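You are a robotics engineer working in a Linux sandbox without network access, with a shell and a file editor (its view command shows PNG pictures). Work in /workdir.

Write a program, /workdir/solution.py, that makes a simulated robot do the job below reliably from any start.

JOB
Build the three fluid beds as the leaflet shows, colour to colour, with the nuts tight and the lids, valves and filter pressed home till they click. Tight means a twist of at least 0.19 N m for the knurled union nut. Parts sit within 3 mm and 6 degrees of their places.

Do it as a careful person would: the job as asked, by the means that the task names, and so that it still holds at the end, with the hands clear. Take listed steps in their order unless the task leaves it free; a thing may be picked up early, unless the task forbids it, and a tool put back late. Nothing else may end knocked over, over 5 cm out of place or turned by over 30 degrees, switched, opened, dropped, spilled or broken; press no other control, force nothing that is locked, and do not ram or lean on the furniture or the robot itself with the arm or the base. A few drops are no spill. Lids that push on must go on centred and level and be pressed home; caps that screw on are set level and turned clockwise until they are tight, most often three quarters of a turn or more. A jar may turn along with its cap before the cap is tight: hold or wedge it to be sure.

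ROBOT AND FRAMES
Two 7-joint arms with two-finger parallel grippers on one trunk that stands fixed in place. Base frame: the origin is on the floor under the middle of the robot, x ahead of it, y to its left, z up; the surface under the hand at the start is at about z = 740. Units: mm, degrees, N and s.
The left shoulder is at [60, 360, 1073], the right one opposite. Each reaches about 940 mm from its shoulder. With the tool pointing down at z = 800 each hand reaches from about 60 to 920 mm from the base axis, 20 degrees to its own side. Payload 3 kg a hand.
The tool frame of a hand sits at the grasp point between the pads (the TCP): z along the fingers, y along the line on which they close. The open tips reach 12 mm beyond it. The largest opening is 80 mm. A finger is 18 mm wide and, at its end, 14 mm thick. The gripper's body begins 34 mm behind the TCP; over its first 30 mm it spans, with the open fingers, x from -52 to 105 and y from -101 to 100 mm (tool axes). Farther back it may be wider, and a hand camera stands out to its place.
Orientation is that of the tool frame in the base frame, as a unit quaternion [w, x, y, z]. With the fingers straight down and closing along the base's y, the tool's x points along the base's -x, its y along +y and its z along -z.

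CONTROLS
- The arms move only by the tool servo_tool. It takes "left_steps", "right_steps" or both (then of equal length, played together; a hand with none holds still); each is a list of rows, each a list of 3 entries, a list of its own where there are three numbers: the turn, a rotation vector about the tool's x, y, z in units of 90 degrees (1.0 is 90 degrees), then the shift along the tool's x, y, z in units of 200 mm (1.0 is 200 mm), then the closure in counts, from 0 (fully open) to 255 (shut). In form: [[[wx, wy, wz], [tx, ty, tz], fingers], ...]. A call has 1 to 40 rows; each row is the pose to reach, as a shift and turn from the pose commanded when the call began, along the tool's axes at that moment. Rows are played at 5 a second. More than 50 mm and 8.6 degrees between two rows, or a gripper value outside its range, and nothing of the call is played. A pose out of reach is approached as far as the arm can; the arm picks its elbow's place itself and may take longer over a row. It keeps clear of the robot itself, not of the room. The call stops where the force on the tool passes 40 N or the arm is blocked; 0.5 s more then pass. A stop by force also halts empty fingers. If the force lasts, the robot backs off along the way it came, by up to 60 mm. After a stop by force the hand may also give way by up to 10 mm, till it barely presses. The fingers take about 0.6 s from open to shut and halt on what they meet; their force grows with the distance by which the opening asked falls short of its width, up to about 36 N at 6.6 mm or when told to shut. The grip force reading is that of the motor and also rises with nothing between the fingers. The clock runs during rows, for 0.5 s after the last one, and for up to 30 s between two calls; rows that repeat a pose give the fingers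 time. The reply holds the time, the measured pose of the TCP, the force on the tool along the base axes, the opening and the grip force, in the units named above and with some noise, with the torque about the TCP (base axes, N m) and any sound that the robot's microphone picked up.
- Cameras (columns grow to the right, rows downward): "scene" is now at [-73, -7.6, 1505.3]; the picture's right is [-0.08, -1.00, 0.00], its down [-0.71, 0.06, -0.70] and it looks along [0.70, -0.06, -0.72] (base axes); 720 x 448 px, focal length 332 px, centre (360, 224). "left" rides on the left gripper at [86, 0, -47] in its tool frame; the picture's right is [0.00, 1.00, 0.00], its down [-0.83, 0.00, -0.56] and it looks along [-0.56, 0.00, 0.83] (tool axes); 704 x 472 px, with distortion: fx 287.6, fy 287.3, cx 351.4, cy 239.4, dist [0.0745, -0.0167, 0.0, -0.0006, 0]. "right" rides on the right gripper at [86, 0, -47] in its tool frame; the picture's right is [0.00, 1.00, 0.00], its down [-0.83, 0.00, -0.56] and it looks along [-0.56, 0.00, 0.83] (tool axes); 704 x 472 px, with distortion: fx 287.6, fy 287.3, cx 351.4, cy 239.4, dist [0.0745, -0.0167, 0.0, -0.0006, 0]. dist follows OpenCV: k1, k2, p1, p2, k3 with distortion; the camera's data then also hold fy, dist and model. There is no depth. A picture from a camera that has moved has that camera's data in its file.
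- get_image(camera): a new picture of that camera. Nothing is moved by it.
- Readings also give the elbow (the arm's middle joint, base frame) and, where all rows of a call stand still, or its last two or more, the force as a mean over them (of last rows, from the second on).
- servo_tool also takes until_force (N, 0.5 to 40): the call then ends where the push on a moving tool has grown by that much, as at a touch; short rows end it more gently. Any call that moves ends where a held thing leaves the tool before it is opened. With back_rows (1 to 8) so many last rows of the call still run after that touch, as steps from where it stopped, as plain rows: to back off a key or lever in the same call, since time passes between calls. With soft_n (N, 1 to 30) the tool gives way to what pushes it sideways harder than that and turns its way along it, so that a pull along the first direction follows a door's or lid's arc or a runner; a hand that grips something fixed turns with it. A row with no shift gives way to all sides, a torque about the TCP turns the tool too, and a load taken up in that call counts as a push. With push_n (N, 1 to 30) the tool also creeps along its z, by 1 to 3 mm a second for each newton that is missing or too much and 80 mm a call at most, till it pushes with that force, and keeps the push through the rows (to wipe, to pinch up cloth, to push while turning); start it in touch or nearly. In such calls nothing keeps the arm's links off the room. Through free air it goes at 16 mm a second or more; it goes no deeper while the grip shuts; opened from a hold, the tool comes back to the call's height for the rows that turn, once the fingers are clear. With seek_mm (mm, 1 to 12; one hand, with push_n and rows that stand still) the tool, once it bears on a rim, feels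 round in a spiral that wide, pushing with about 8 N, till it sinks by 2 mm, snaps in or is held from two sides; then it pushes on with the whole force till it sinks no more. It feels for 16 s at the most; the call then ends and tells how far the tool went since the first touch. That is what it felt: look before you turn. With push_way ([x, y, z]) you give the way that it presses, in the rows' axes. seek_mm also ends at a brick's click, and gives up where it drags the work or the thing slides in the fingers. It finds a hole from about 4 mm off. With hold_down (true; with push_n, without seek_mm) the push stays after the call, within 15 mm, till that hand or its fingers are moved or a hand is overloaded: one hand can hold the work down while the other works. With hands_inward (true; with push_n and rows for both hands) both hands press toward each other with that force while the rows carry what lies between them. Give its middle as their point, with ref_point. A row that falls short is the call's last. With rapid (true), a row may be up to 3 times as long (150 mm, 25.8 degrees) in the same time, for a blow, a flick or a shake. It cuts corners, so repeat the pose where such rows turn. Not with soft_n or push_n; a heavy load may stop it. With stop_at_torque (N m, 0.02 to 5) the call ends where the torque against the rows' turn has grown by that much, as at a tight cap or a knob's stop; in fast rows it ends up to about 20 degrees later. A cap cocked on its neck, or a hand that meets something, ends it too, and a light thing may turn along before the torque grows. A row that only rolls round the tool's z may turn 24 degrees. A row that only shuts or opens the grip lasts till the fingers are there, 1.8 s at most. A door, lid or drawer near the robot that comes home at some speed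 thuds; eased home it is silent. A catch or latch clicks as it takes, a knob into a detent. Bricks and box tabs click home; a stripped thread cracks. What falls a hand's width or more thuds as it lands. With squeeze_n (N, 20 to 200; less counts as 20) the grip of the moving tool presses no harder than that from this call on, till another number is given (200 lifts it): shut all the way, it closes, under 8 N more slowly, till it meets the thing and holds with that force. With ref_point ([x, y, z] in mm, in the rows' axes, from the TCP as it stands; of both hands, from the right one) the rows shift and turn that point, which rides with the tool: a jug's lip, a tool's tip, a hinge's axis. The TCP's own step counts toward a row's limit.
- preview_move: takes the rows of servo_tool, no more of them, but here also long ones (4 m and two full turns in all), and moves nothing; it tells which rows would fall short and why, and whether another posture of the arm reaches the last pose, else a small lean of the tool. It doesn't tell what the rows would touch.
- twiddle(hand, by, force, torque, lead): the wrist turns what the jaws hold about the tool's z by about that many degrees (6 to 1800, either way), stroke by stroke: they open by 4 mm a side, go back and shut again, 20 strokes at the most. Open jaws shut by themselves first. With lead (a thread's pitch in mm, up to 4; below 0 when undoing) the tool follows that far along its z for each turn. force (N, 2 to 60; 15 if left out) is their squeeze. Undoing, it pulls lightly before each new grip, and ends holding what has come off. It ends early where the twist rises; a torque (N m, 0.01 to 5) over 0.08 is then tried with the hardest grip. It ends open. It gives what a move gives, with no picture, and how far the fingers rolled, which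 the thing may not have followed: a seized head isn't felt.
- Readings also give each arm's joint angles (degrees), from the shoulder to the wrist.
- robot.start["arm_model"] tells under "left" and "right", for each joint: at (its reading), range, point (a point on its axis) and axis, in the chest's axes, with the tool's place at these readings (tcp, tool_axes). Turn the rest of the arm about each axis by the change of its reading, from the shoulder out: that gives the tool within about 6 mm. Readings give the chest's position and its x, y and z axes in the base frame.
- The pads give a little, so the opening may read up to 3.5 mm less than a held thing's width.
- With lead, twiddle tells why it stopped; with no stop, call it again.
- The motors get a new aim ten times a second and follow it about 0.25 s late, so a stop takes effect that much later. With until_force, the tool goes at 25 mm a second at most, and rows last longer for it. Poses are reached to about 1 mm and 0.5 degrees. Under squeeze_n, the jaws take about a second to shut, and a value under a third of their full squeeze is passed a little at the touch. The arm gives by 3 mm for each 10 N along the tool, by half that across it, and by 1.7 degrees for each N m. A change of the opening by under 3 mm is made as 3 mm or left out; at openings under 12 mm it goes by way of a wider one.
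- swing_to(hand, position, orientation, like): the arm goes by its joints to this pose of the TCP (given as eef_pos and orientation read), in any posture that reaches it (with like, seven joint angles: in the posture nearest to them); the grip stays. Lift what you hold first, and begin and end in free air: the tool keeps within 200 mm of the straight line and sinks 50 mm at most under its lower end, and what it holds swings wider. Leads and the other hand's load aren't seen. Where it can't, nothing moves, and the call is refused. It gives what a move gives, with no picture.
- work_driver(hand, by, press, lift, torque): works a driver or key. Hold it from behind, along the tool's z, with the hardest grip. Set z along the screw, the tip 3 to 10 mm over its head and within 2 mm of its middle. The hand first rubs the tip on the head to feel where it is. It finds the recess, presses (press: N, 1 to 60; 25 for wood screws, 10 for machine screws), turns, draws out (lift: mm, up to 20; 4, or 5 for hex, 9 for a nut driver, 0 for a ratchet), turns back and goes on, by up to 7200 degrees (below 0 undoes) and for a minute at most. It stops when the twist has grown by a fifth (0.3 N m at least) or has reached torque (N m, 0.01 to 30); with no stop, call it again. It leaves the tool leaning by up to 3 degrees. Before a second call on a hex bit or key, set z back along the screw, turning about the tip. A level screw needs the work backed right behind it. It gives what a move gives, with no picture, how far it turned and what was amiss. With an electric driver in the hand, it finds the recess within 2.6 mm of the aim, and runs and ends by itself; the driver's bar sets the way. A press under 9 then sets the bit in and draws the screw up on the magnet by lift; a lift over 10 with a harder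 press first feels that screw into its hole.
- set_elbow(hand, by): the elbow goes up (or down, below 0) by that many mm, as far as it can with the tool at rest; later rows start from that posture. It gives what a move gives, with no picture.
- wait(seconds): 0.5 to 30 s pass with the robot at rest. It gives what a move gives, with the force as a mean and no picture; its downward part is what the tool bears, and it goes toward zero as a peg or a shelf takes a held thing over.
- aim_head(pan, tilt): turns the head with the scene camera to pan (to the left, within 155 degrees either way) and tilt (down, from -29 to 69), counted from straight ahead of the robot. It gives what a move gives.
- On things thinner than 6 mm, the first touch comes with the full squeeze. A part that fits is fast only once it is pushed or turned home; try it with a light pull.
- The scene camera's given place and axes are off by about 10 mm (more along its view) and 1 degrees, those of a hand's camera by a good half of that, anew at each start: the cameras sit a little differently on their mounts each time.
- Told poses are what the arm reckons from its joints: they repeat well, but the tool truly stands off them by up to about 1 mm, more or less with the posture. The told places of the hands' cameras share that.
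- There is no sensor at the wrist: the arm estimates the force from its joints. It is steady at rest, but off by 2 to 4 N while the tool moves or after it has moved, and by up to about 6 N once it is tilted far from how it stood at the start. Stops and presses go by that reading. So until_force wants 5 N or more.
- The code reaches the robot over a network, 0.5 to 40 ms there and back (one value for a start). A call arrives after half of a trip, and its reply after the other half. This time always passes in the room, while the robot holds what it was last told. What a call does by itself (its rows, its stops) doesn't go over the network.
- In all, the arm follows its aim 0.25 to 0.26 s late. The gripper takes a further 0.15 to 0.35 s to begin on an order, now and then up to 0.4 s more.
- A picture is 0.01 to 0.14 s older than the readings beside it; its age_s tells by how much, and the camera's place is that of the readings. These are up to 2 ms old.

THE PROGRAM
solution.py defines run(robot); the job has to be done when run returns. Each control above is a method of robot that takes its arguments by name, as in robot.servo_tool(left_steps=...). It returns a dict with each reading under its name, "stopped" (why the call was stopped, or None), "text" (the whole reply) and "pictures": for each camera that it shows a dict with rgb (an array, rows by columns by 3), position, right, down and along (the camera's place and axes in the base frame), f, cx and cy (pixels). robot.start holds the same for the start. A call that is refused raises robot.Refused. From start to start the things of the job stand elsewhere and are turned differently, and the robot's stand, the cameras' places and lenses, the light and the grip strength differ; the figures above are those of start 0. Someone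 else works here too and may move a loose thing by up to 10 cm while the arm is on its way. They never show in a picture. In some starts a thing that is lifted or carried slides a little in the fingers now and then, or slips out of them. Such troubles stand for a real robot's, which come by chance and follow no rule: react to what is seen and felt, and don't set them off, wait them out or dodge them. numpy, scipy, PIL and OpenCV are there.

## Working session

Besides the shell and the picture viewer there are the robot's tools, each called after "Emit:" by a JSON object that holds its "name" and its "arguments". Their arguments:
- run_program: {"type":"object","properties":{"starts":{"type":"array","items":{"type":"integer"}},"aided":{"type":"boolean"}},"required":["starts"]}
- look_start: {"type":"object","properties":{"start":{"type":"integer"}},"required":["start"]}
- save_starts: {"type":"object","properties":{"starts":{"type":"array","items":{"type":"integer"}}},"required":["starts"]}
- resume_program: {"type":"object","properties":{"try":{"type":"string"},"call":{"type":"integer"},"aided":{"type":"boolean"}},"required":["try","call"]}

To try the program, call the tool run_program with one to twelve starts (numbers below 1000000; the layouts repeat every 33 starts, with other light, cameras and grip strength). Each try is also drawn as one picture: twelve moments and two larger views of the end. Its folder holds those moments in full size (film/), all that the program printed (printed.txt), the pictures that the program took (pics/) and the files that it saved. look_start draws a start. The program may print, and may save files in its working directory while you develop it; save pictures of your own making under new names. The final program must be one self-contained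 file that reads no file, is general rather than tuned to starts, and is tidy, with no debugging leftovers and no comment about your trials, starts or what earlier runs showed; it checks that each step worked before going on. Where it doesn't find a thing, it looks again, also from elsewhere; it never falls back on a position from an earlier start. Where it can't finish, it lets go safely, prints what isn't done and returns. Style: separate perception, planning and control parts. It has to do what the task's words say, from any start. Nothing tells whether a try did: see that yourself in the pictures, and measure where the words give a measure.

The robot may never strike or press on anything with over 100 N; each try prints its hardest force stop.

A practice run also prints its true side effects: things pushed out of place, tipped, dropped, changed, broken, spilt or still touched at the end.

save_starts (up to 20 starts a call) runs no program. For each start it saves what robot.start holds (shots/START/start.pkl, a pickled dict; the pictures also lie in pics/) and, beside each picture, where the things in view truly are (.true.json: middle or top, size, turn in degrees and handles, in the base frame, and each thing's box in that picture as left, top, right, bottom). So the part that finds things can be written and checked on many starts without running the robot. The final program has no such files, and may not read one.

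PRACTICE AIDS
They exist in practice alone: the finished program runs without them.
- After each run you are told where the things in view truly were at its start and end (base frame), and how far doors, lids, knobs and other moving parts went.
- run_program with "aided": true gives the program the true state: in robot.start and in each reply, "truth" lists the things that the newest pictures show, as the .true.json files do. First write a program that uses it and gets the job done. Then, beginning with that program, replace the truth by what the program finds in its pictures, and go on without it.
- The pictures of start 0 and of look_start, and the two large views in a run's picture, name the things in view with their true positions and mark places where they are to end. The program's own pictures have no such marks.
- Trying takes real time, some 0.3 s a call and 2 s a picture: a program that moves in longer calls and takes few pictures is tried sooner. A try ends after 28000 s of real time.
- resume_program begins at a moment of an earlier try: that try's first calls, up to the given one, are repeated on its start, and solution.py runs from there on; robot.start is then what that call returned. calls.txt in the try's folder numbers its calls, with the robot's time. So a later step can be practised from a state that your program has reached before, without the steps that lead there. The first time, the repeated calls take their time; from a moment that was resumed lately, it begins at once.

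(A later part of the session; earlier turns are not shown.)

```bash
cd /workdir/dev/src; cat d_manifold.py e_parts.py
```

```text
# ======================================================================================
# Perception: the manifold, which is also the cameras' calibration target
# ======================================================================================

def plate_corners(margin=0.0, z=0.0):
    (x0, x1), (y0, y1) = PLATE_X, PLATE_Y
    return np.array([[x0 - margin, y0 - margin, z], [x1 + margin, y0 - margin, z],
                     [x1 + margin, y1 + margin, z], [x0 - margin, y1 + margin, z]])


def plate_border(margin=0.0, count=30):
    corners = plate_corners(margin)
    share = np.linspace(0.05, 0.95, count)[:, None]
    sides = list(zip(corners, np.roll(corners, -1, 0)))
    return (np.vstack([a + (b - a) * share for a, b in sides]),
            np.vstack([np.tile(unit(b - a), (count, 1)) for a, b in sides]))


def best_frame(score, around, span, step, yaws):
    """The level frame near `around` that gets the highest score(origins, rotation)."""
    xs, ys = (np.arange(-s, s + 0.1, step) for s in span)
    origins = around + np.array([[x, y, 0.0] for x in xs for y in ys])
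    scores = np.array([score(origins[:, None], turn(UP, yaw)) for yaw in yaws])
    i, j = np.unravel_index(scores.argmax(), scores.shape)
    return Frame(origins[j], float(yaws[i])), float(scores[i, j])


def spot_manifold(view):
    """Rough frame of the manifold in a wide view: a dark plate with three coloured collars."""
    (x0, _), (y0, y1) = PLATE_X, PLATE_Y
    inside = np.array([[x, y, 0] for x in (x0 + 8, x0 + 35) for y in np.linspace(y0 + 8, y1 - 8, 12)]
                      + [[x, y, 0] for x in (-20, 5, 30) for y in (y0 + 8, y0 + 35)])
    outside = plate_border(22, 8)[0]
    collars = np.vstack([circle(np.array([0, y, 0]), 31, 16)[0][5:12] for y in SOCKET_Y])
    dark = np.maximum(likeness(view, "grey"), likeness(view, "black"))
    vivid = np.max([likeness(view, colour) for colour in BED_COLOURS], 0)

    def score(origins, rotation):
        def mean(image, points):
            return view.lookup(image, view.project(origins + points @ rotation.T)).mean(1)
        return mean(dark, inside) - mean(dark, outside) + mean(vivid, collars)

    centre = np.array([640.0, 0.0, TABLE_Z + PLATE_HEIGHT])
    frame, merit = best_frame(score, centre, (240, 420), 6, np.arange(-30, 31, 5))
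    return frame if merit > 0.7 else None


def find_holes(view, frame, span, yaw_span):
    """Pixels of the plate's four holes, sought as one pattern near `frame`; None if it isn't there."""
    grey = cv2.GaussianBlur(view.tone.mean(2), (0, 0), 1.0)
    cores = np.array([circle(centre, 0.4 * radius, 4)[0] for centre, radius in HOLES])
    rims = np.array([circle(centre, radius + 4, 8)[0] for centre, radius in HOLES])

    def contrast(origins, rotation, which):
        def values(points):
            return view.lookup(grey, view.project(origins + points[which] @ rotation.T))
        return values(rims).min(1) - values(cores).mean(1)

    def score(origins, rotation):
        return np.mean([np.clip(contrast(origins, rotation, k), -0.1, 0.5) for k in range(4)], 0)

    yaws = frame.yaw + np.arange(-yaw_span, yaw_span + 0.1, 1.0)
    found, merit = best_frame(score, frame.origin, (span, span), 2, yaws)
    if merit < 0.1:
        return None
    pixels = []
    for k, (centre, _) in enumerate(HOLES):
        own, depth = best_frame(lambda o, r: contrast(o, r, k), found.origin, (8, 8), 0.5, [found.yaw])
        point = own.to_base(centre)
        pixels.append(view.project(point) if depth > 0.15 and view.sees(point) else [np.nan] * 2)
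    return np.array(pixels) if np.isfinite(pixels).all(1).sum() >= 3 else None


def frame_from_holes(view, pixels, z):
    seen = np.isfinite(pixels).all(1)
    found, model = view.ground(pixels[seen], z), np.array([centre for centre, _ in HOLES])[seen]
    a, b = model - model.mean(0), found - found.mean(0)
    yaw = float(np.degrees(np.arctan2(np.cross(a, b)[:, 2].sum(), (a * b).sum())))
    return Frame(found.mean(0) - turn(UP, yaw) @ model.mean(0), yaw)


class Manifold:
    """The plate with its sockets and whatever has been fitted, as one arm reckons its place."""

    def __init__(self, frame, fitted=()):
        self.frame = frame
        self.plate = Block(frame, PLATE_X, PLATE_Y)
        self.table = frame.origin[2] - PLATE_HEIGHT
        sockets = [Body("socket", np.array([0, y, SOCKET_HEIGHT])) for y in SOCKET_Y]
        self.bodies = [replace(body, centre=frame.to_base(body.centre)) for body in sockets + list(fitted)
                       if body.kind not in ("disc", "ring")]

    def distance(self, points):
        return np.min([solid.distance(points) for solid in [self.plate] + self.bodies], 0)

    def hides(self, points, eye):
        below = self.frame.origin[2] - points[..., 2:]
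        rise = (eye - points) * below / np.maximum(eye[2] - points[..., 2:], below + 1e-3)
        hidden = (below[..., 0] > 0.5) & (np.minimum(self.plate.beyond(points + rise),
                                                     self.plate.beyond(points + rise / 2)) < 1)
        for body in self.bodies:
            near = unit(points - eye) @ unit(body.centre - eye) > np.cos(45 / np.linalg.norm(body.centre - eye))
            hidden[near] |= body.hides(points[near], eye)
        return hidden

    def outline(self, eye):
        curves = [circle(centre, radius, 20) for centre, radius in HOLES] + [plate_border()]
        for y in SOCKET_Y:
            curves += [circle(np.array([0, y, 0]), COLLAR_RADIUS, 40)]
            curves += [circle(np.array([0, y, SOCKET_HEIGHT]), r, 40) for r in SHAPES["socket"][0][2:4]]
        points = self.frame.to_base(np.vstack([c[0] for c in curves]))
        tangents = np.vstack([c[1] for c in curves]) @ turn(UP, self.frame.yaw).T
        shown = ~self.hides(points, eye)
        return points[shown], tangents[shown]


def calibrate(views, holes, frame):
    """Fits the manifold's frame and one hand camera's mount to views from several sides.

    Gives both and the share of the outline that then lies on an edge.
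    """
    frame, mount = replace(frame), np.zeros(6)
    weight = 1 / np.r_[[100.0] * 3, 1.0, [20.0] * 3, [0.04] * 3] ** 2

    def hole_offsets(view, pixels):
        seen = np.isfinite(pixels).all(1)
        points = frame.to_base([centre for centre, _ in HOLES])[seen]
        here = view.project(points)
        gain = np.stack([(view.project(points + 0.1 * e) - here) * 10 for e in np.eye(3)], -1)
        return np.repeat(points, 2, 0), (pixels[seen] - here).ravel(), gain.reshape(-1, 3)

    def edge_offsets(view, reach):
        points, tangents = Manifold(frame).outline(view.place)
        offset, gain, good = view.find_edges(points, tangents, reach)
        return points[good], offset[good], gain[good]

    for reach, scale in [(0, 20), (0, 6), (0, 3), (4, 2), (3, 1.2), (2, 0.8), (2, 0.6), (2, 0.6)]:
        rows, offsets = [], []
        for view, pixels in zip(views, holes):
            view.remount(mount)
            points, offset, gain = edge_offsets(view, reach) if reach else hole_offsets(view, pixels)
            rows.append(np.column_stack([gain, np.cross(points - frame.origin, gain)[:, 2], -gain @ view.axes,
                                         -np.cross(points - view.place, gain) @ view.axes]))
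            offsets.append(offset)
        offsets = np.concatenate(offsets)
        step = robust_step(np.vstack(rows), offsets, scale, weight * (1 if reach else 9),
                           np.r_[np.zeros(4), -mount])
        frame = Frame(frame.origin + step[:3], frame.yaw + float(np.degrees(step[3])))
        mount = mount + step[4:]
    for view in views:
        view.remount(mount)
    return frame, mount, float(np.mean(np.abs(offsets) < 0.8))


def refit_frame(view, frame, fitted, screens, near):
    """The manifold's frame as one close view shows it round a point; this cancels the arm's own error there."""
    start = frame
    for reach in (4, 3, 2, 2):
        points, tangents = Manifold(frame, fitted).outline(view.place)
        use = unhidden(view, points, screens) & (np.linalg.norm(points - near, axis=1) < 135)
        if use.sum() < 30:
            return start
        offset, gain, good = view.find_edges(points[use], tangents[use], reach)
        step = robust_step(gain[good], offset[good], 0.3 * reach, np.full(3, 3.0), start.origin - frame.origin)
        frame = Frame(frame.origin + step, frame.yaw)
    return frame


def collar_colours(views, frame):
    """The colour round each socket, in the order of SOCKET_Y."""
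    votes = np.zeros((3, 3))
    for view in views:
        for i, y in enumerate(SOCKET_Y):
            pixels = view.project(frame.to_base(circle(np.array([0, y, 0]), 32, 24)[0]))
            votes[i] += [view.lookup(likeness(view, colour), pixels).mean() for colour in BED_COLOURS]
    order = max(permutations(range(3)), key=lambda p: votes[range(3), p].sum())
    return [BED_COLOURS[k] for k in order]


# ======================================================================================
# Perception: the parts and what else is on the table
# ======================================================================================

# How a part shows in a map of its key colour: height, inner and outer radius, weight of the surround.
SPOTS = {"lid": (15, 0, 22, 0.8), "tube": (33, 0, 22, 0), "nut": (15, 20, 30, 0.8), "disc": (7, 0, 22, 0.8),
         "filter": (15, 0, 28, 0), "valve": (7, 0, 8, 0.8), "ring": (7, 16, 23, 0.8)}
FAIR_MERIT, SURE_MERIT = 0.5, 0.62


class Map:
    """A patch of the table seen from above."""

    def __init__(self, low, high, cell):
        self.low, self.cell = np.array(low[:2], float), cell
        xs, ys = (np.arange(low[i], high[i], cell) for i in range(2))
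        self.points = np.stack(np.broadcast_arrays(xs[:, None], ys[None], 0.0), -1)

    def index(self, points):
        cells = np.clip(np.rint((points[..., :2] - self.low) / self.cell), 0, np.array(self.points.shape[:2]) - 1)
        return cells[..., 0].astype(int), cells[..., 1].astype(int)

    def blend(self, views, heights, images_of, manifold):
        """Means of several images of each view over a surface, in favour of near and steep views."""
        points = self.points + np.multiply.outer(heights, UP)
        total, weights = 0.0, 1e-3
        for view in views:
            pixels, sight = view.project(points), view.place - points
            seen = view.lookup(view.clear, pixels) > 0
            seen[seen] = ~manifold.hides(points[seen], view.place)
            weight = seen * (300 * sight[..., 2] / (sight ** 2).sum(-1)) ** 3
            total = total + weight * np.array([view.lookup(image, pixels) for image in images_of(view)])
            weights = weights + weight
        return (total / weights).astype(np.float32)


def unhidden(view, points, screens):
    return view.sees(points) & ~np.any([screen.hides(points, view.place) for screen in screens], 0)


def colour_match(view, body, screens, shifts=np.zeros((1, 3))):
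    """How well the part's colours fill its shape and end at its outline, for each shift of it.

    Also gives how fully the part and its key colour show, from 0 to 1.
    """
    sight = unit(body.centre - view.place)
    u, v = Body("", body.centre, sight).across()
    steps = np.linspace(-1, 1, 37) * (max(body.extent(way) for way in (u, v, -u, -v)) + 5)
    rays = unit(body.centre - view.place + steps[:, None, None] * u + steps[None, :, None] * v)
    depth, layer = body.hits(view.place, rays)
    solid = np.isfinite(depth)
    points = view.place + rays * np.where(solid, depth, np.linalg.norm(body.centre - view.place))[..., None]
    shown, pixels = unhidden(view, points, screens), view.project(points)
    halo = shown & ~solid & (cv2.dilate(solid.astype(np.uint8), np.ones((5, 5), np.uint8)) > 0)
    moves = (view.project(body.centre + shifts) - view.project(body.centre))[:, None]
    total, key, weights, share = np.zeros(len(shifts)), np.zeros(len(shifts)), 1e-9, 0.0
    for colour in {entry[4] for entry in body.layers}:
        patch = shown & np.isin(layer, [i for i, entry in enumerate(body.layers) if entry[4] == colour])
        if patch.any() and halo.any():
            image, weight = likeness(view, body.paint(colour)), np.sqrt(patch.sum())
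            inside, outside = (view.lookup(image, pixels[area] + moves).mean(1, dtype=float)
                               for area in (patch, halo))
            total, weights = total + weight * (inside - outside), weights + weight
            if colour == KEY_COLOUR[body.kind]:
                key, share = inside - outside, min((shown & solid).sum() / solid.sum(), 7 * patch.sum() / solid.sum())
    return np.minimum(total / weights, 3 * key), float(share)


def mean_match(views, body, screens, shifts=np.zeros((1, 3))):
    matches, shares = zip(*(colour_match(view, body, screens, shifts) for view in views))
    return np.dot(shares, matches) / max(sum(shares), 0.3)


def fit_body(views, body, screens, slack=(20.0, 0.3, 0.5), reaches=(5, 3, 2, 2)):
    """Lays a part's outline on the pictures' edges.

    `slack` is how far it may be off sideways, in height and in tilt. Gives the fitted part and
    the share of its outline that lies on an edge.
    """
    start = body
    weight = 1 / np.r_[slack[0], slack[0], slack[1], np.radians([slack[2]] * 2)] ** 2
    for reach in reaches:
        rows, offsets, count, pivots = [], [], 0, np.array(body.across())
        for view in views:
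            points, tangents = body.outline(view.place, 1.2 if body.radius < 15 else 2.5)
            shown = unhidden(view, points, screens)
            if shown.any():
                offset, gain, good = view.find_edges(points[shown], tangents[shown], reach)
                rows.append(np.column_stack([gain, np.cross(points[shown] - body.centre, gain) @ pivots.T])[good])
                offsets.append(offset[good])
                count += shown.sum()
        if count < 15:
            return body, 0.0
        rows, offsets = np.vstack(rows), np.concatenate(offsets)
        step = robust_step(rows, offsets, 0.3 * reach, weight,
                           np.r_[start.centre - body.centre, pivots @ np.cross(body.axis, start.axis)])
        body = replace(body, centre=body.centre + step[:3],
                       axis=Rotation.from_rotvec(step[3:] @ pivots).apply(body.axis))
    return body, float((np.abs(offsets - rows @ step) < 1.0).sum() / count)


def resting_axes(kind):
    """The ways in which a part can rest; valves and the filter are upright only in the rack."""
    lying = [direction(azimuth, LYING_SLOPE.get(kind, 0.0)) for azimuth in range(0, 360, 20)]
    return [UP] if kind in ("disc", "ring") else [UP, -UP] + lying


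def key_offset(kind):
    """Where along its axis a part shows its key colour."""
    return float(np.mean([layer[:2] for layer in SHAPES[kind] if layer[4] == KEY_COLOUR[kind]]))


def best_views(views, point, manifold, slanting):
    """The three nearest views that show the place round this point, steeply or at a slant."""
    probes = circle(point, 18, 8)[0]

    def worth(view):
        sight = view.place - point
        angle = min(sight[2], 2 * np.hypot(*sight[:2])) if slanting else sight[2]
        return unhidden(view, probes, [manifold]).mean() ** 2 * angle / (sight @ sight)

    return sorted((view for view in views if worth(view) > 0), key=worth, reverse=True)[:3]


def colour_spots(patch, image, kind):
    """Places where a blended colour map looks like this kind of part, the likeliest first."""
    _, inner, outer, contrast = SPOTS[kind]
    steps = np.arange(-18, 19) * patch.cell
    radial = np.hypot(steps[:, None], steps[None])
    core = (radial >= inner) & (radial <= outer)
    around = ~core & (radial < outer + 8)
    response = cv2.filter2D(image, -1, core / core.sum() - contrast * around / around.sum())
    response = cv2.GaussianBlur(response, (0, 0), 0.5 if contrast else 3.0)
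    peaks = np.argwhere((response >= maximum_filter(response, 13)) & (response > 0.05))
    return [patch.points[i, j] for i, j in sorted(peaks, key=lambda ij: -response[tuple(ij)])]


def refine(views, body, manifold):
    """Fits a part that rests near the given pose; gives it and its merit from 0 to 1."""
    body, on_edges = fit_body(views, body, [manifold], (20.0, 1.0, 3.0 if body.radius > 15 else 15.0))
    return body, float(np.sqrt(on_edges * max(mean_match(views, body, [manifold])[0], 0.25 * on_edges)))


def examine(views, kind, colour, spot, floor_at, manifold):
    """The pose of a part that best explains a spot of colour, and its merit."""
    views = best_views(views, at_height(spot, floor_at(spot) + 8), manifold, slanting=kind == "tube")
    if not views:
        return None, 0.0
    steps = np.linspace(-1, 1, 15) * (28 if kind == "tube" else 14)
    shifts = grid_points(steps, steps, [0])
    guesses = []
    for floor in set(floor_at(spot + shifts)):
        for axis in resting_axes(kind):
            body = Body(kind, spot - key_offset(kind) * axis, axis, colour).resting_on(floor)
            if body.radius < 15 and axis[2] > 0.9:
                body.centre -= STUB_LENGTH * UP
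            match = mean_match(views, body, [manifold], shifts) * (floor_at(body.centre + shifts) == floor)
            guesses.append((match.max(), replace(body, centre=body.centre + shifts[match.argmax()])))
    guesses = sorted(guesses, key=lambda guess: -guess[0])[:2]
    return max((refine(views, body, manifold) for _, body in guesses), key=lambda result: result[1])


def find_parts(views, patch, manifold, floor_at, wanted, known):
    """Looks for the wanted parts, counted by (kind, colour), apart from those that are known."""
    found = []

    def taken(kind, place):
        return any(flat_distance(place, other.centre) < 0.8 * other.radius + 8
                   and (other.kind == kind or "ring" not in (kind, other.kind) or other.radius > 23)
                   for other in found + known + manifold.bodies)

    maps = {}
    for height in {SPOTS[kind][0] for kind, _ in wanted}:
        names = [(kind, colour) for kind, colour in wanted if SPOTS[kind][0] == height]
        maps.update(zip(names, patch.blend(
            views, floor_at(patch.points) + height,
            lambda view: [likeness(view, colour or KEY_COLOUR[kind]) for kind, colour in names], manifold)))
    for kind, colour in sorted(wanted, key=lambda name: list(SPOTS).index(name[0])):
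        count, fair = wanted[kind, colour], []
        spots = [spot for spot in colour_spots(patch, maps[kind, colour], kind) if not taken(kind, spot)]
        for spot in spots[:count + 8]:
            body, merit = examine(views, kind, colour, spot, floor_at, manifold)
            if merit > FAIR_MERIT and all(flat_distance(body.centre, b.centre) > 12 for b, _ in fair):
                fair.append((body, merit))
            if sum(merit > SURE_MERIT for _, merit in fair) >= count:
                break
        fair = [body for body, _ in sorted(fair, key=lambda result: -result[1]) if not taken(kind, body.centre)]
        found += fair[:count]
    return found


def find_held(view, part, rotation):
    return part


def find_rack(views, manifold):
    """The valve rack, told from the table's wood by its row of holes; None if it isn't there."""
    frame = Frame(at_height(manifold.frame.origin, manifold.table + RACK_HEIGHT), manifold.frame.yaw)
    pattern = np.array([[0, y, 0] for y in RACK_HOLE_Y])
    for span, cell, yaws in ((360, 2.5, np.arange(-90, 90, 3)), (5, 0.5, np.arange(-3, 3.1, 0.25))):
        patch = Map(frame.origin - span - 90, frame.origin + span + 90, max(cell, 1.0))
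        _, blue, light = patch.blend(views, frame.origin[2], hues, manifold)
        size = round(10 / patch.cell)
        rim = cv2.circle(np.zeros((2 * size + 1,) * 2, np.uint8), (size, size), size, 1)
        holes = np.clip(cv2.erode(light, rim) - light, 0, 0.5) * (cv2.dilate(blue, rim) < 0.12)
        holes = cv2.GaussianBlur(holes, (0, 0), 3 / patch.cell)

        def score(origins, rotation):
            return holes[patch.index(origins + pattern @ rotation.T)].mean(1)

        frame, merit = best_frame(score, frame.origin, (span, span), cell, frame.yaw + yaws)
    return Block(frame, RACK_X, RACK_Y) if merit > 0.15 else None


class Clutter:
    """All else on the table, such as the leaflet: the space through which no view sees bare wood."""

    CELL, TALLEST = 4.0, 280.0

    def __init__(self, views, low, high, table, known):
        self.patch, self.table = Map(low, high, self.CELL), table
        self.ground = self.patch.points + table * UP
        free = self._empty(views, self.ground).astype(np.uint8)
        top = cv2.fillConvexPoly(np.zeros_like(free), cv2.convexHull(cv2.findNonZero(free)), 1)
        self.to_edge = distance_transform_edt(np.pad(top, 1))[1:-1, 1:-1] * self.CELL
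        unknown = np.min([solid.distance(self.ground) for solid in known], 0) > 8
        covered = binary_opening((free == 0) & unknown & (self.to_edge > 40), np.ones((2, 2)))
        self.heights = covered * self.TALLEST
        self.carve(views)

    @staticmethod
    def _empty(views, points):
        for view in views:
            if "bare" not in view.cache:
                wood = cv2.erode((likeness(view, "wood") > 0.4) * view.clear, np.ones((7, 7)))
                view.cache["bare"] = cv2.dilate(wood, np.ones((5, 5))) > 0
        return np.any([view.lookup(view.cache["bare"], view.project(points)) & (points[..., 2] < view.place[2] - 40)
                       for view in views], 0)

    def carve(self, views):
        """Takes away what these views show to be empty."""
        for height in np.arange(0, self.TALLEST, 12):
            taller = self.heights > height
            self.heights[taller] = np.where(self._empty(views, self.ground[taller] + height * UP),
                                            height, self.heights[taller])
        solid = self.heights[..., None] > np.arange(0, self.TALLEST + 50, self.CELL)
        solid[0, 0, 0] = True
        self.field = ((distance_transform_edt(~solid) - 1) * self.CELL).astype(np.float32)

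    def distance(self, points):
        level = np.clip(np.rint((points[..., 2] - self.table) / self.CELL), 0, self.field.shape[2] - 1)
        return self.field[self.patch.index(points) + (level.astype(int),)]


class Bench:
    """What is known of the table. Each arm has its own frame for the manifold, since each errs in its own way."""

    EXTENT = np.array([[-380.0, -660.0, 0.0], [400.0, 580.0, 0.0]])

    def __init__(self, frames, seats, views):
        self.frames, self.seats = frames, seats
        self.fitted, self.loose = [], []
        manifold = self.manifold()
        self.low, self.high = manifold.frame.origin + self.EXTENT
        self.rack = find_rack(views, manifold)
        self.search(views)
        self.clutter = Clutter(views, self.low, self.high, manifold.table, self.blocks() + self.loose)

    def manifold(self, side=None, fitted=None):
        frames = [self.frames[side]] if side else list(self.frames.values())
        frame = Frame(np.mean([f.origin for f in frames], 0), float(np.mean([f.yaw for f in frames])))
        return Manifold(frame, self.fitted if fitted is None else fitted)

    def blocks(self, side=None):
        return [self.manifold(side).plate] + ([self.rack] if self.rack else [])

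    def fixtures(self, side, fitted=None):
        return self.blocks(side) + self.manifold(side, fitted).bodies + [self.clutter]

    def floor_at(self, points, side=None):
        floor = np.full(np.shape(points)[:-1], self.manifold(side).table)
        for block in self.blocks(side):
            floor = np.where(block.beyond(points) < 0, block.frame.origin[2], floor)
        return floor

    def open_seats(self):
        return [seat for seat in self.seats if not any(
            body.kind == seat.kind and flat_distance(body.centre, seat.centre) < 1 for body in self.fitted)]

    def missing(self):
        return (Counter((seat.kind, seat.colour) for seat in self.seats)
                - Counter((body.kind, body.colour) for body in self.fitted + self.loose))

    def search(self, views, side=None):
        """Forgets the parts that are no longer in their places, and looks for all that are missing."""
        manifold = self.manifold(side)
        self.loose = [part for part in self.loose if not self.is_gone(part, views[-1], manifold)]
        if self.missing():
            self.loose += find_parts(views, Map(self.low, self.high, 3.0), manifold,
                                     lambda points: self.floor_at(points, side), self.missing(), self.loose)

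    def is_gone(self, part, view, manifold):
        if np.linalg.norm(part.centre - view.place) > 380 or not view.sees(part.centre):
            return False
        screens = [manifold] + [other for other in self.loose if other is not part]
        match, share = colour_match(view, part, screens, grid_points([-2, 0, 2], [-2, 0, 2], [0]))
        return share > 0.6 and match.max() < 0.12

    def measure(self, part, views, side):
        """Brings a part's pose up to date from close views; raises Trouble if it isn't there."""
        self.search(views[-1:], side)
        if part in self.loose:
            better, merit = refine(views, part, self.manifold(side))
            if merit > 0.36:
                part.centre, part.axis = better.centre, UP.copy() if better.tilt < 5 else better.axis
                return
            self.loose.remove(part)
        raise Trouble(f"the {part} is no longer where it was")
```

```bash
cd /workdir/dev/src; cat f_reach.py g_plan.py
```

```text
# ======================================================================================
# Planning: reach
# ======================================================================================

TOOL_DOWN = np.diag([-1.0, 1.0, -1.0])


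def tool_rotation(yaw=0.0, lean=0.0):
    """Fingers down and closing level. A positive lean lowers the camera's side of the hand."""
    return turn(UP, yaw) @ turn([0, 1, 0], -lean) @ TOOL_DOWN


def tool_yaw(rotation):
    return heading(rotation[:, 1]) - 90.0


class Reach:
    """One arm's kinematics."""

    WRIST_BEHIND, WRIST_ASIDE = 207.0, 88.0
    STRETCH = (300.0, 712.0)
    ROLL = (-192.0, 80.0)

    def __init__(self, start, side):
        model, chest = start["arm_model"][side], np.array(start["chest position"], float)
        self.sign = 1.0 if side == "left" else -1.0
        self.rest = np.array(model["at"], float)
        self.low, self.high = np.array(model["range"], float).T
        self.points, self.axes = np.array(model["point"]) + chest, unit(model["axis"])
        self.tcp, self.tool = np.array(model["tcp"]) + chest, np.array(model["tool_axes"]).T
        self.shoulder = self.points[0]

    def roll(self, position, yaw):
        """About the last joint's angle at this yaw."""
        return wrap(self.sign * (yaw - heading(position - self.shoulder)) + 45.0) - 45.0

    def unwound_yaw(self, position, rotation):
        """The yaw, counted so that a steady change of it never passes the last joint's stop."""
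        return heading(position - self.shoulder) + self.sign * self.roll(position, tool_yaw(rotation))

    def stretch(self, position, rotation):
        along = rotation[:, 2]
        arm = position - self.WRIST_BEHIND * along - self.shoulder
        return float(np.linalg.norm(arm - self.WRIST_ASIDE * unit(arm - along * (arm @ along))))

    def allows(self, position, rotation, spare=0.0):
        return (self.STRETCH[0] + spare < self.stretch(position, rotation) < self.STRETCH[1] - spare
                and self.ROLL[0] + spare / 2 < self.roll(position, tool_yaw(rotation)) < self.ROLL[1] - spare / 2)

    def between(self, start, end, pace, spin):
        """Poses from `start` on to `end`, at most `pace` mm and `spin` degrees apart."""
        (p0, r0), (p1, r1) = start, end
        yaw0, yaw1 = self.unwound_yaw(p0, r0), self.unwound_yaw(p1, r1)
        lean0 = turn(UP, -yaw0) @ r0
        change = Rotation.from_matrix(turn(UP, -yaw1) @ r1 @ lean0.T).as_rotvec()
        angle = np.hypot(yaw1 - yaw0, np.degrees(np.linalg.norm(change)))
        count = max(1, int(np.ceil(max(np.linalg.norm(p1 - p0) / pace, angle / spin))))
        return [(p0 + (p1 - p0) * s,
                 turn(UP, yaw0 + (yaw1 - yaw0) * s) @ Rotation.from_rotvec(change * s).as_matrix() @ lean0)
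                for s in np.arange(1, count + 1) / count]

    def forward(self, joints):
        steps = Rotation.from_rotvec(self.axes * np.radians(joints - self.rest)[:, None]).as_matrix()
        rotation, shift = np.eye(3), np.zeros(3)
        points, axes = np.zeros((7, 3)), np.zeros((7, 3))
        for i in range(7):
            points[i], axes[i] = rotation @ self.points[i] + shift, rotation @ self.axes[i]
            rotation = rotation @ steps[i]
            shift = points[i] - rotation @ self.points[i]
        return rotation @ self.tcp + shift, rotation @ self.tool, points, axes

    def posture(self, position, rotation, seed=None):
        """Joint angles for a pose, elbow high and far from the stops, and the least margin left."""
        if seed is None:
            seed = [-self.sign * heading(position - self.shoulder), 30, 0, 100, 0, 45,
                    self.roll(position, tool_yaw(rotation))]
        joints = np.array(seed, float)
        for remaining in range(70, 0, -1):
            tcp, tool, points, axes = self.forward(joints)
            error = np.r_[position - tcp, 200 * Rotation.from_matrix(rotation @ tool.T).as_rotvec()]
            jacobian = np.vstack([np.cross(axes, tcp - points).T, 200 * axes.T])
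            step = np.degrees(jacobian.T @ np.linalg.solve(jacobian @ jacobian.T + 100 * np.eye(6), error))
            if remaining > 5:
                wish = 30 * (np.exp((self.low - joints) / 20) - np.exp((joints - self.high) / 20))
                wish[[2, 4]] -= 0.1 * joints[[2, 4]]
                free = np.linalg.svd(jacobian)[2][-1]
                step += free * np.clip(free @ wish, -6, 6)
            joints += step * min(1.0, 15 / max(np.abs(step).max(), 1e-9))
        margin = float(np.minimum(joints - self.low, self.high - joints).min())
        return joints, (margin if np.linalg.norm(error) < 2 else -90.0)


# ======================================================================================
# Planning: clearance, grasps, free spots and routes
# ======================================================================================

CAMERA_PLACE, CAMERA_SIGHT = np.array([86.0, 0.0, -47.0]), direction(180, 67)
HAND_BODY = np.vstack(
    [grid_points([-18, 0, 18], np.linspace(-102, 102, 21), [-34, -58, -83, -108]),
     grid_points([-52, -42, -32], [-16, 0, 16], [-45, -62, -80]),
     grid_points([-25, 0, 25], [-90, -68], [-115, -155])]
    + [grid_points([x], [-13, 0, 13], [z]) for x, z in
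       [(35, -85), (55, -75), (73, -61), (85, -55), (97, -49), (103, -58), (109, -68), (90, -82)]]
    + [circle(np.array([0, 0, z]), radius, 12)[0] for z, radius in [(-110, 45), (-150, 50), (-200, 65), (-250, 65)]])

# The fingertips' height over the foot of a standing part, and where along a lying part they may take it.
TIP_HEIGHT = {"disc": 5.5, "ring": 4.5, "tube": 40.0, "nut": 12.0, "lid": 8.0, "valve": 25.0, "filter": 30.0}
RING_GRIP = 43.8  # The soft ring is held by a set opening, so that it stays round.
STATIONS = {"valve": (12, 16, 8, -3, -7), "filter": (4, -4, 12, -12, 17, -20)}

# Leans of the hand: to stand a valve or the filter up, to get at an awkward part, to tip one over.
RAISING_LEAN, AWKWARD_LEANS, TIPPING_LEANS = -47.0, (0, 10, -15, 20, 30, -30, 42, -47), (-50, -45, 40, 45)

# A fitted tube keeps the palm off its nut, so the pads' corners take the nut from the side, just short of its axis.
PAD_CORNER, NUT_SHORTFALL, NUT_GRIP_HEIGHT = np.array([-9.0, 0.0, 12.0]), 7.0, 28.0


@lru_cache(maxsize=200)
def hand_points(opening):
    depths, *outline = np.array(FINGER_SECTIONS, float)[::-1].T
    fingers = []
    for z, side in product((12, 7, 2, -5, -14, -24), (1, -1)):
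        half, inner, outer = (np.interp(z, depths, values) for values in outline)
        fingers.append(grid_points(np.linspace(-half, half, 5), side * (opening / 2 + np.linspace(inner, outer, 4)), [z]))
    return np.vstack(fingers + [HAND_BODY])


def hand_at(position, rotation, opening):
    return hand_points(round(opening)) @ rotation.T + position


def clearance(points, solids, enough=20.0):
    for solid in solids:
        if not isinstance(solid, Body) or ((points - solid.centre) ** 2).sum(1).min() < (40 + enough) ** 2:
            enough = min(enough, float(solid.distance(points).min()))
    return enough


def view_pose(target, distance, yaw, lean):
    rotation = tool_rotation(yaw, lean)
    return target - rotation @ (CAMERA_PLACE + distance * CAMERA_SIGHT), rotation


def centred(held):
    """How a part sits in the tool's frame once the pads have closed on it."""
    axis = held.axis if abs(held.axis[1]) > 0.7 else unit(held.axis * [1, 0, 1])
    return replace(held, centre=held.centre * [1, 0, 1], axis=axis)


def by_cost(grasps, like):
    """Grasps from best to worst, in favour of those turned like the given rotation."""
    return sorted(grasps, key=lambda g: g.cost - (0 if like is None else np.trace(like.T @ g.rotation) > 2.97))


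def lean_for(held, elevation):
    """The lean of the hand that brings a held part's axis nearest to this elevation, and what is left."""
    leans = np.radians(np.arange(-50, 50.1, 0.25))
    heights = -held.axis[0] * np.sin(leans) - held.axis[2] * np.cos(leans)
    misses = np.abs(np.degrees(np.arcsin(np.clip(heights, -1, 1))) - elevation)
    best = np.argmin(misses + 10 * np.abs(leans))
    return float(np.degrees(leans[best])), float(misses[best])


def holding_pose(held, centre, yaw, elevation=90.0):
    """The tool's pose that puts a held part's middle at `centre`."""
    rotation = tool_rotation(yaw, lean_for(held, elevation)[0])
    return centre - rotation @ held.centre, rotation


def resting_elevation(part):
    """How a part is to be put down. An overturned one is righted by way of its side."""
    if part.kind in STATIONS:
        return LYING_SLOPE.get(part.kind, 0.0)
    return 90.0 if part.tilt < 135 else 0.0


def grip_lines(part):
    """Ways to take a part: yaw, place of the fingertips, width between the pads, room needed, drawback."""
    for yaw in np.arange(0, 360, 15) + (heading(part.axis) if part.tilt > 5 else 0):
        skew = abs(direction(yaw + 90) @ part.axis)
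        if abs(part.axis[2]) > 0.8:
            along = (TIP_HEIGHT[part.kind] if part.axis[2] > 0 else 3) - part.layers[-1][1]
            tips = part.centre + along * part.axis * np.sign(part.axis[2])
            width = part.girth(along, 99) if part.axis[2] > 0 else 2 * part.radius
            if skew < 0.1:
                yield yaw, tips, width, width, 0.0
        elif skew < 0.52:
            for rank, station in enumerate(STATIONS.get(part.kind, (0, 15) if part.kind == "tube" else (0,))):
                width = part.girth(station - 8, station + 8)
                for depth, drawback in ((min(width / 2 - 1.8, 11), 0), (3.5, 2)):
                    yield (yaw, part.centre + station * part.axis - depth * UP, width, width + 20 * skew,
                           drawback + 0.6 * rank + 10 * skew)
        elif skew > 0.95 and part.kind in STATIONS:
            length = part.layers[-1][1] - part.layers[0][0]
            for shift in (0, 2, -2, 4, -4, 6, -6):
                yield (yaw, at_height(part.centre + shift * direction(yaw), part.foot + 2), length, length + 2,
                       2.5 + 0.3 * abs(shift) + 60 * (1 - skew))


@dataclass
class Grasp:
    side: str
    position: np.ndarray
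    rotation: np.ndarray
    width: float
    opening: float
    held: Body
    cost: float


@dataclass
class Strokes:
    """How a hand turns a nut: from the first yaw to the last, again and again."""
    side: str
    axis_point: np.ndarray
    lean: float
    first: float
    last: float

    def pose(self, yaw):
        rotation = tool_rotation(yaw, self.lean)
        return self.axis_point - NUT_SHORTFALL * direction(yaw) - rotation @ PAD_CORNER, rotation

    def arc(self, start, end):
        return [self.pose(yaw) for yaw in np.linspace(start, end, int(np.ceil(abs(end - start) / 6)) + 1)[1:]]


class Planner:
    def __init__(self, bench, reaches):
        self.bench, self.reaches = bench, reaches

    def solids(self, side, but=None):
        return self.bench.fixtures(side) + [part for part in self.bench.loose if part is not but]

    def comfortable(self, side, position, rotation, margin=8.0):
        reach = self.reaches[side]
        return (reach.allows(position, rotation) and reach.sign * position[1] > -260
                and (rotation[2, 2] < -0.9 or reach.posture(position, rotation)[1] > margin))

    def grasps(self, part, side, leans, solids, room=1.3, drawbacks=99.0):
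        """The grasps by one arm that keep clear of these solids."""
        reach, table, found = self.reaches[side], self.bench.manifold(side).table, []
        if clearance(part.rim_points() + 8 * UP, [s for s in solids if s in self.bench.loose]) < -1:
            return []
        for (yaw, tips, width, span, drawback), lean in product(list(grip_lines(part)), leans):
            rotation, edge = tool_rotation(yaw, lean), 9 * np.clip(lean / 40, -1, 1)
            position = tips - rotation @ [edge, 0, 12]
            position[2] += max(table + 1.5 - (position + rotation @ [9 * np.sign(lean), 0, 12])[2], 0)
            if drawback > drawbacks or not reach.allows(position, rotation):
                continue
            held = centred(part.held_by(position, rotation))
            for gap in (6, 3):
                points = hand_at(position, rotation, span + 2 * gap)
                free = clearance(points, solids, 6.0)
                if free > room and points[-len(HAND_BODY):, 2].min() > table + 6 and clearance(points, [part]) > 1:
                    cost = (drawback + 0.05 * abs(lean) + 0.01 * abs(reach.roll(position, yaw) + 20)
                            + 0.1 * max(reach.stretch(position, rotation) - 690, 0)
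                            - 0.7 * free - 0.3 * gap - 0.004 * reach.sign * position[1])
                    found.append(Grasp(side, position, rotation, width, span + 2 * gap, held, cost))
        return found

    def fitting_yaw(self, held, seat, side):
        """The yaw at which a hand can bring a held part into its seat, or None."""
        frame = self.bench.frames[side]
        centre = frame.to_base(at_height(seat.centre, RELEASE_HEIGHT.get(seat.kind, seat.centre[2]) + 1))
        solids = [s for s in self.solids(side) if not (isinstance(s, Body) and flat_distance(s.centre, centre) < 5)]
        for room, yaw in product((8, 3), (0, -20, 20, -45, 45, -70, -90)):
            yaw = frame.yaw + self.reaches[side].sign * yaw
            position, rotation = holding_pose(held, centre, yaw)
            if (clearance(hand_at(position, rotation, 2 * held.radius + 12), solids) > room
                    and self.comfortable(side, position, rotation)):
                return yaw
        return None

    def fitting_grasp(self, part, seat, sides, like=None, solids=None):
        """A grasp from which the part can go straight into its seat, or None."""
        lean = 0.0 if part.tilt < 20 else RAISING_LEAN
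        if lean and part.kind not in STATIONS:
            return None
        grasps = [grasp for side in sides for grasp in
                  self.grasps(part, side, [lean], solids or self.solids(side, part), drawbacks=0.5)]
        for grasp in by_cost(grasps, like):
            if (lean_for(grasp.held, 90)[1] < 1 and self.comfortable(grasp.side, grasp.position, grasp.rotation, 14)
                    and self.fitting_yaw(grasp.held, seat, grasp.side) is not None):
                return grasp
        return None

    def moving_grasp(self, part, sides, like=None, solids=None, room=1.3):
        """Any grasp from which the part can be put down as it should lie, or None."""
        elevation = resting_elevation(part)
        leans = TIPPING_LEANS if abs(90 - part.tilt - elevation) > 50 else AWKWARD_LEANS
        grasps = [grasp for side in sides
                  for grasp in self.grasps(part, side, leans, solids or self.solids(side, part), room)]
        for grasp in by_cost(grasps, like):
            if lean_for(grasp.held, elevation)[1] < 12 and self.comfortable(grasp.side, grasp.position, grasp.rotation):
                return grasp
        return None

    def free_spots(self, near):
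        """Places on the table with room all round, away from the work, the nearest first."""
        bench = self.bench
        spots = Map(bench.low, bench.high, 20.0).points.reshape(-1, 3) + (TABLE_Z + 5) * UP
        room = np.min([solid.distance(spots) for solid in self.solids(None)], 0)
        edge = bench.clutter.to_edge[bench.clutter.patch.index(spots)]
        cost = np.linalg.norm(spots - near, axis=1) - 3 * np.minimum(room, 80)
        good = (room > 45) & (edge > 90) & (bench.manifold().plate.beyond(spots) > 100)
        return spots[good][np.argsort(cost[good])]

    def put_down_pose(self, held, elevation, side, near):
        """Where a hand can put a part down so that it is easy to take up again for fitting."""
        table, solids = self.bench.manifold(side).table, self.solids(side)
        seats = [seat for seat in self.bench.open_seats() if (seat.kind, seat.colour) == (held.kind, held.colour)]
        kinds = list(HEIGHTS)
        lasting = self.bench.fixtures(side, self.bench.seats) + [
            part for part in self.bench.loose if kinds.index(part.kind) >= kinds.index(held.kind)]
        offset = heading(holding_pose(held, near, 0, elevation)[1] @ held.axis) if elevation < 45 else 0
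        for spot, course in product(self.free_spots(near), (0, -30, 30, -60, -90, -120, -150)):
            yaw = course * self.reaches[side].sign - offset
            part = held.carried(*holding_pose(held, spot, yaw, elevation)).resting_on(table)
            position, rotation = holding_pose(held, part.centre, yaw, elevation)
            points = hand_at(position, rotation, 70)
            position[2] += max(table + 1 - points[:, 2].min(), 0)
            if not self.reaches[side].allows(position, rotation, 25) or clearance(points, solids) < 8:
                continue
            upright = elevation > 45 or held.kind in STATIONS
            if self.comfortable(side, position, rotation) and (
                    self.fitting_grasp(part, seats[0], self.reaches, solids=lasting) if upright
                    else self.moving_grasp(part, self.reaches, solids=solids)):
                return position, rotation
        raise Trouble(f"there is no free place for the {held}")

    def blocker(self, part):
        """The loose part that is most in the way of taking this one, or None."""
        grasp = self.moving_grasp(part, self.reaches, solids=self.bench.fixtures(None))
        if grasp is None:
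            return None
        points = np.vstack([hand_at(grasp.position, grasp.rotation, grasp.opening), part.rim_points() + 8 * UP])
        return self.nearest_loose(points, but=part)

    def nearest_loose(self, points, but=None):
        others = [part for part in self.bench.loose if part is not but and clearance(points, [part]) < 5]
        return min(others, key=lambda part: clearance(points, [part]), default=None)

    def hemmed_in(self):
        """A loose part that no hand could take once the beds stand, or None."""
        beds = [seat for seat in self.bench.seats if seat.kind != "filter"]
        return next((part for part in self.bench.loose
                     if not self.moving_grasp(part, self.reaches, solids=self.bench.fixtures(None, beds), room=4)), None)

    def nut_strokes(self, nut, loose):
        """The longest strokes with which a hand can turn this nut among these loose parts."""
        options = []
        for side, lean in product(self.reaches, (50, 38)):
            frame = self.bench.frames[side]
            plan = Strokes(side, frame.to_base(at_height(nut.centre, NUT_GRIP_HEIGHT)), lean, frame.yaw, frame.yaw)
            solids = self.bench.fixtures(side, [body for body in self.bench.fitted if body is not nut]) + loose

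            def possible(yaw):
                return clearance(hand_at(*plan.pose(yaw), 68), solids) > 4 and self.comfortable(side, *plan.pose(yaw))

            if possible(frame.yaw):
                for step in (8, 4, 2, 1, 0.5):
                    while plan.first - frame.yaw < 40 and possible(plan.first + step):
                        plan.first += step
                    while frame.yaw - plan.last < 40 and possible(plan.last - step):
                        plan.last -= step
            options.append(plan)
        return max(options, key=lambda plan: plan.first - plan.last
                   + 0.01 * self.reaches[plan.side].sign * plan.axis_point[1])

    def nut_blocker(self, nut):
        plan = self.nut_strokes(nut, [])
        yaw = self.bench.frames[plan.side].yaw
        part = self.nearest_loose(np.vstack([hand_at(*pose, 68) for pose in plan.arc(yaw + 14, yaw - 8)]))
        if part is None:
            raise Trouble("no hand can get at a nut")
        return part

    def overlook(self, side, target, distance, yaw, slanting):
        """A pose from which the hand's camera looks down on a point."""
        solids = self.solids(side)
        leans = (5, 20, -48, -10) if slanting else (-20, -5, -35, 10, 25)
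        for lean, extra, spin in product(leans, (0, 50, 110), (0, 45, -45, 90, -90, 180)):
            position, rotation = view_pose(target, distance + extra, yaw + spin, lean)
            if self.comfortable(side, position, rotation) and clearance(hand_at(position, rotation, 80), solids) > 15:
                return position, rotation
        raise Trouble("a place on the table can't be looked at")

    def route(self, side, start, goal, opening, held):
        """Waypoints that go up, across as low as is safe, and down."""
        reach, solids = self.reaches[side], self.solids(side)
        cloud = np.vstack([hand_points(round(opening))] + ([held.rim_points()] if held else []))
        (p0, r0), (p1, r1) = start, goal

        def safe(position, rotation):
            points = cloud @ rotation.T + position
            room = min(12.0, 1 + 0.2 * min(flat_distance(position, p0), flat_distance(position, p1)))
            return (reach.allows(position, rotation, -3) and points[:, 2].min() > TABLE_Z + 12
                    and clearance(points, solids) > room and clearance(points - 10 * UP, solids) > 0)

        for back, lift in product((0, 60, 140, 240), (0, 20, 40, 60, 85, 115, 160, 220)):
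            height = max(p0[2], p1[2]) + lift
            stops = [(at_height(p0, height), r0), (at_height(p1, height), r1)]
            if back:
                front = max(p0[0], p1[0]) - back
                stops[1:1] = [(np.minimum(position, [front, np.inf, np.inf]), rotation) for position, rotation in stops]
            if all(safe(*pose) for a, b in zip(stops, stops[1:]) for pose in reach.between(a, b, 15, 8)):
                return stops + [goal]
        raise Trouble(f"there is no free way for the {side} hand")
```

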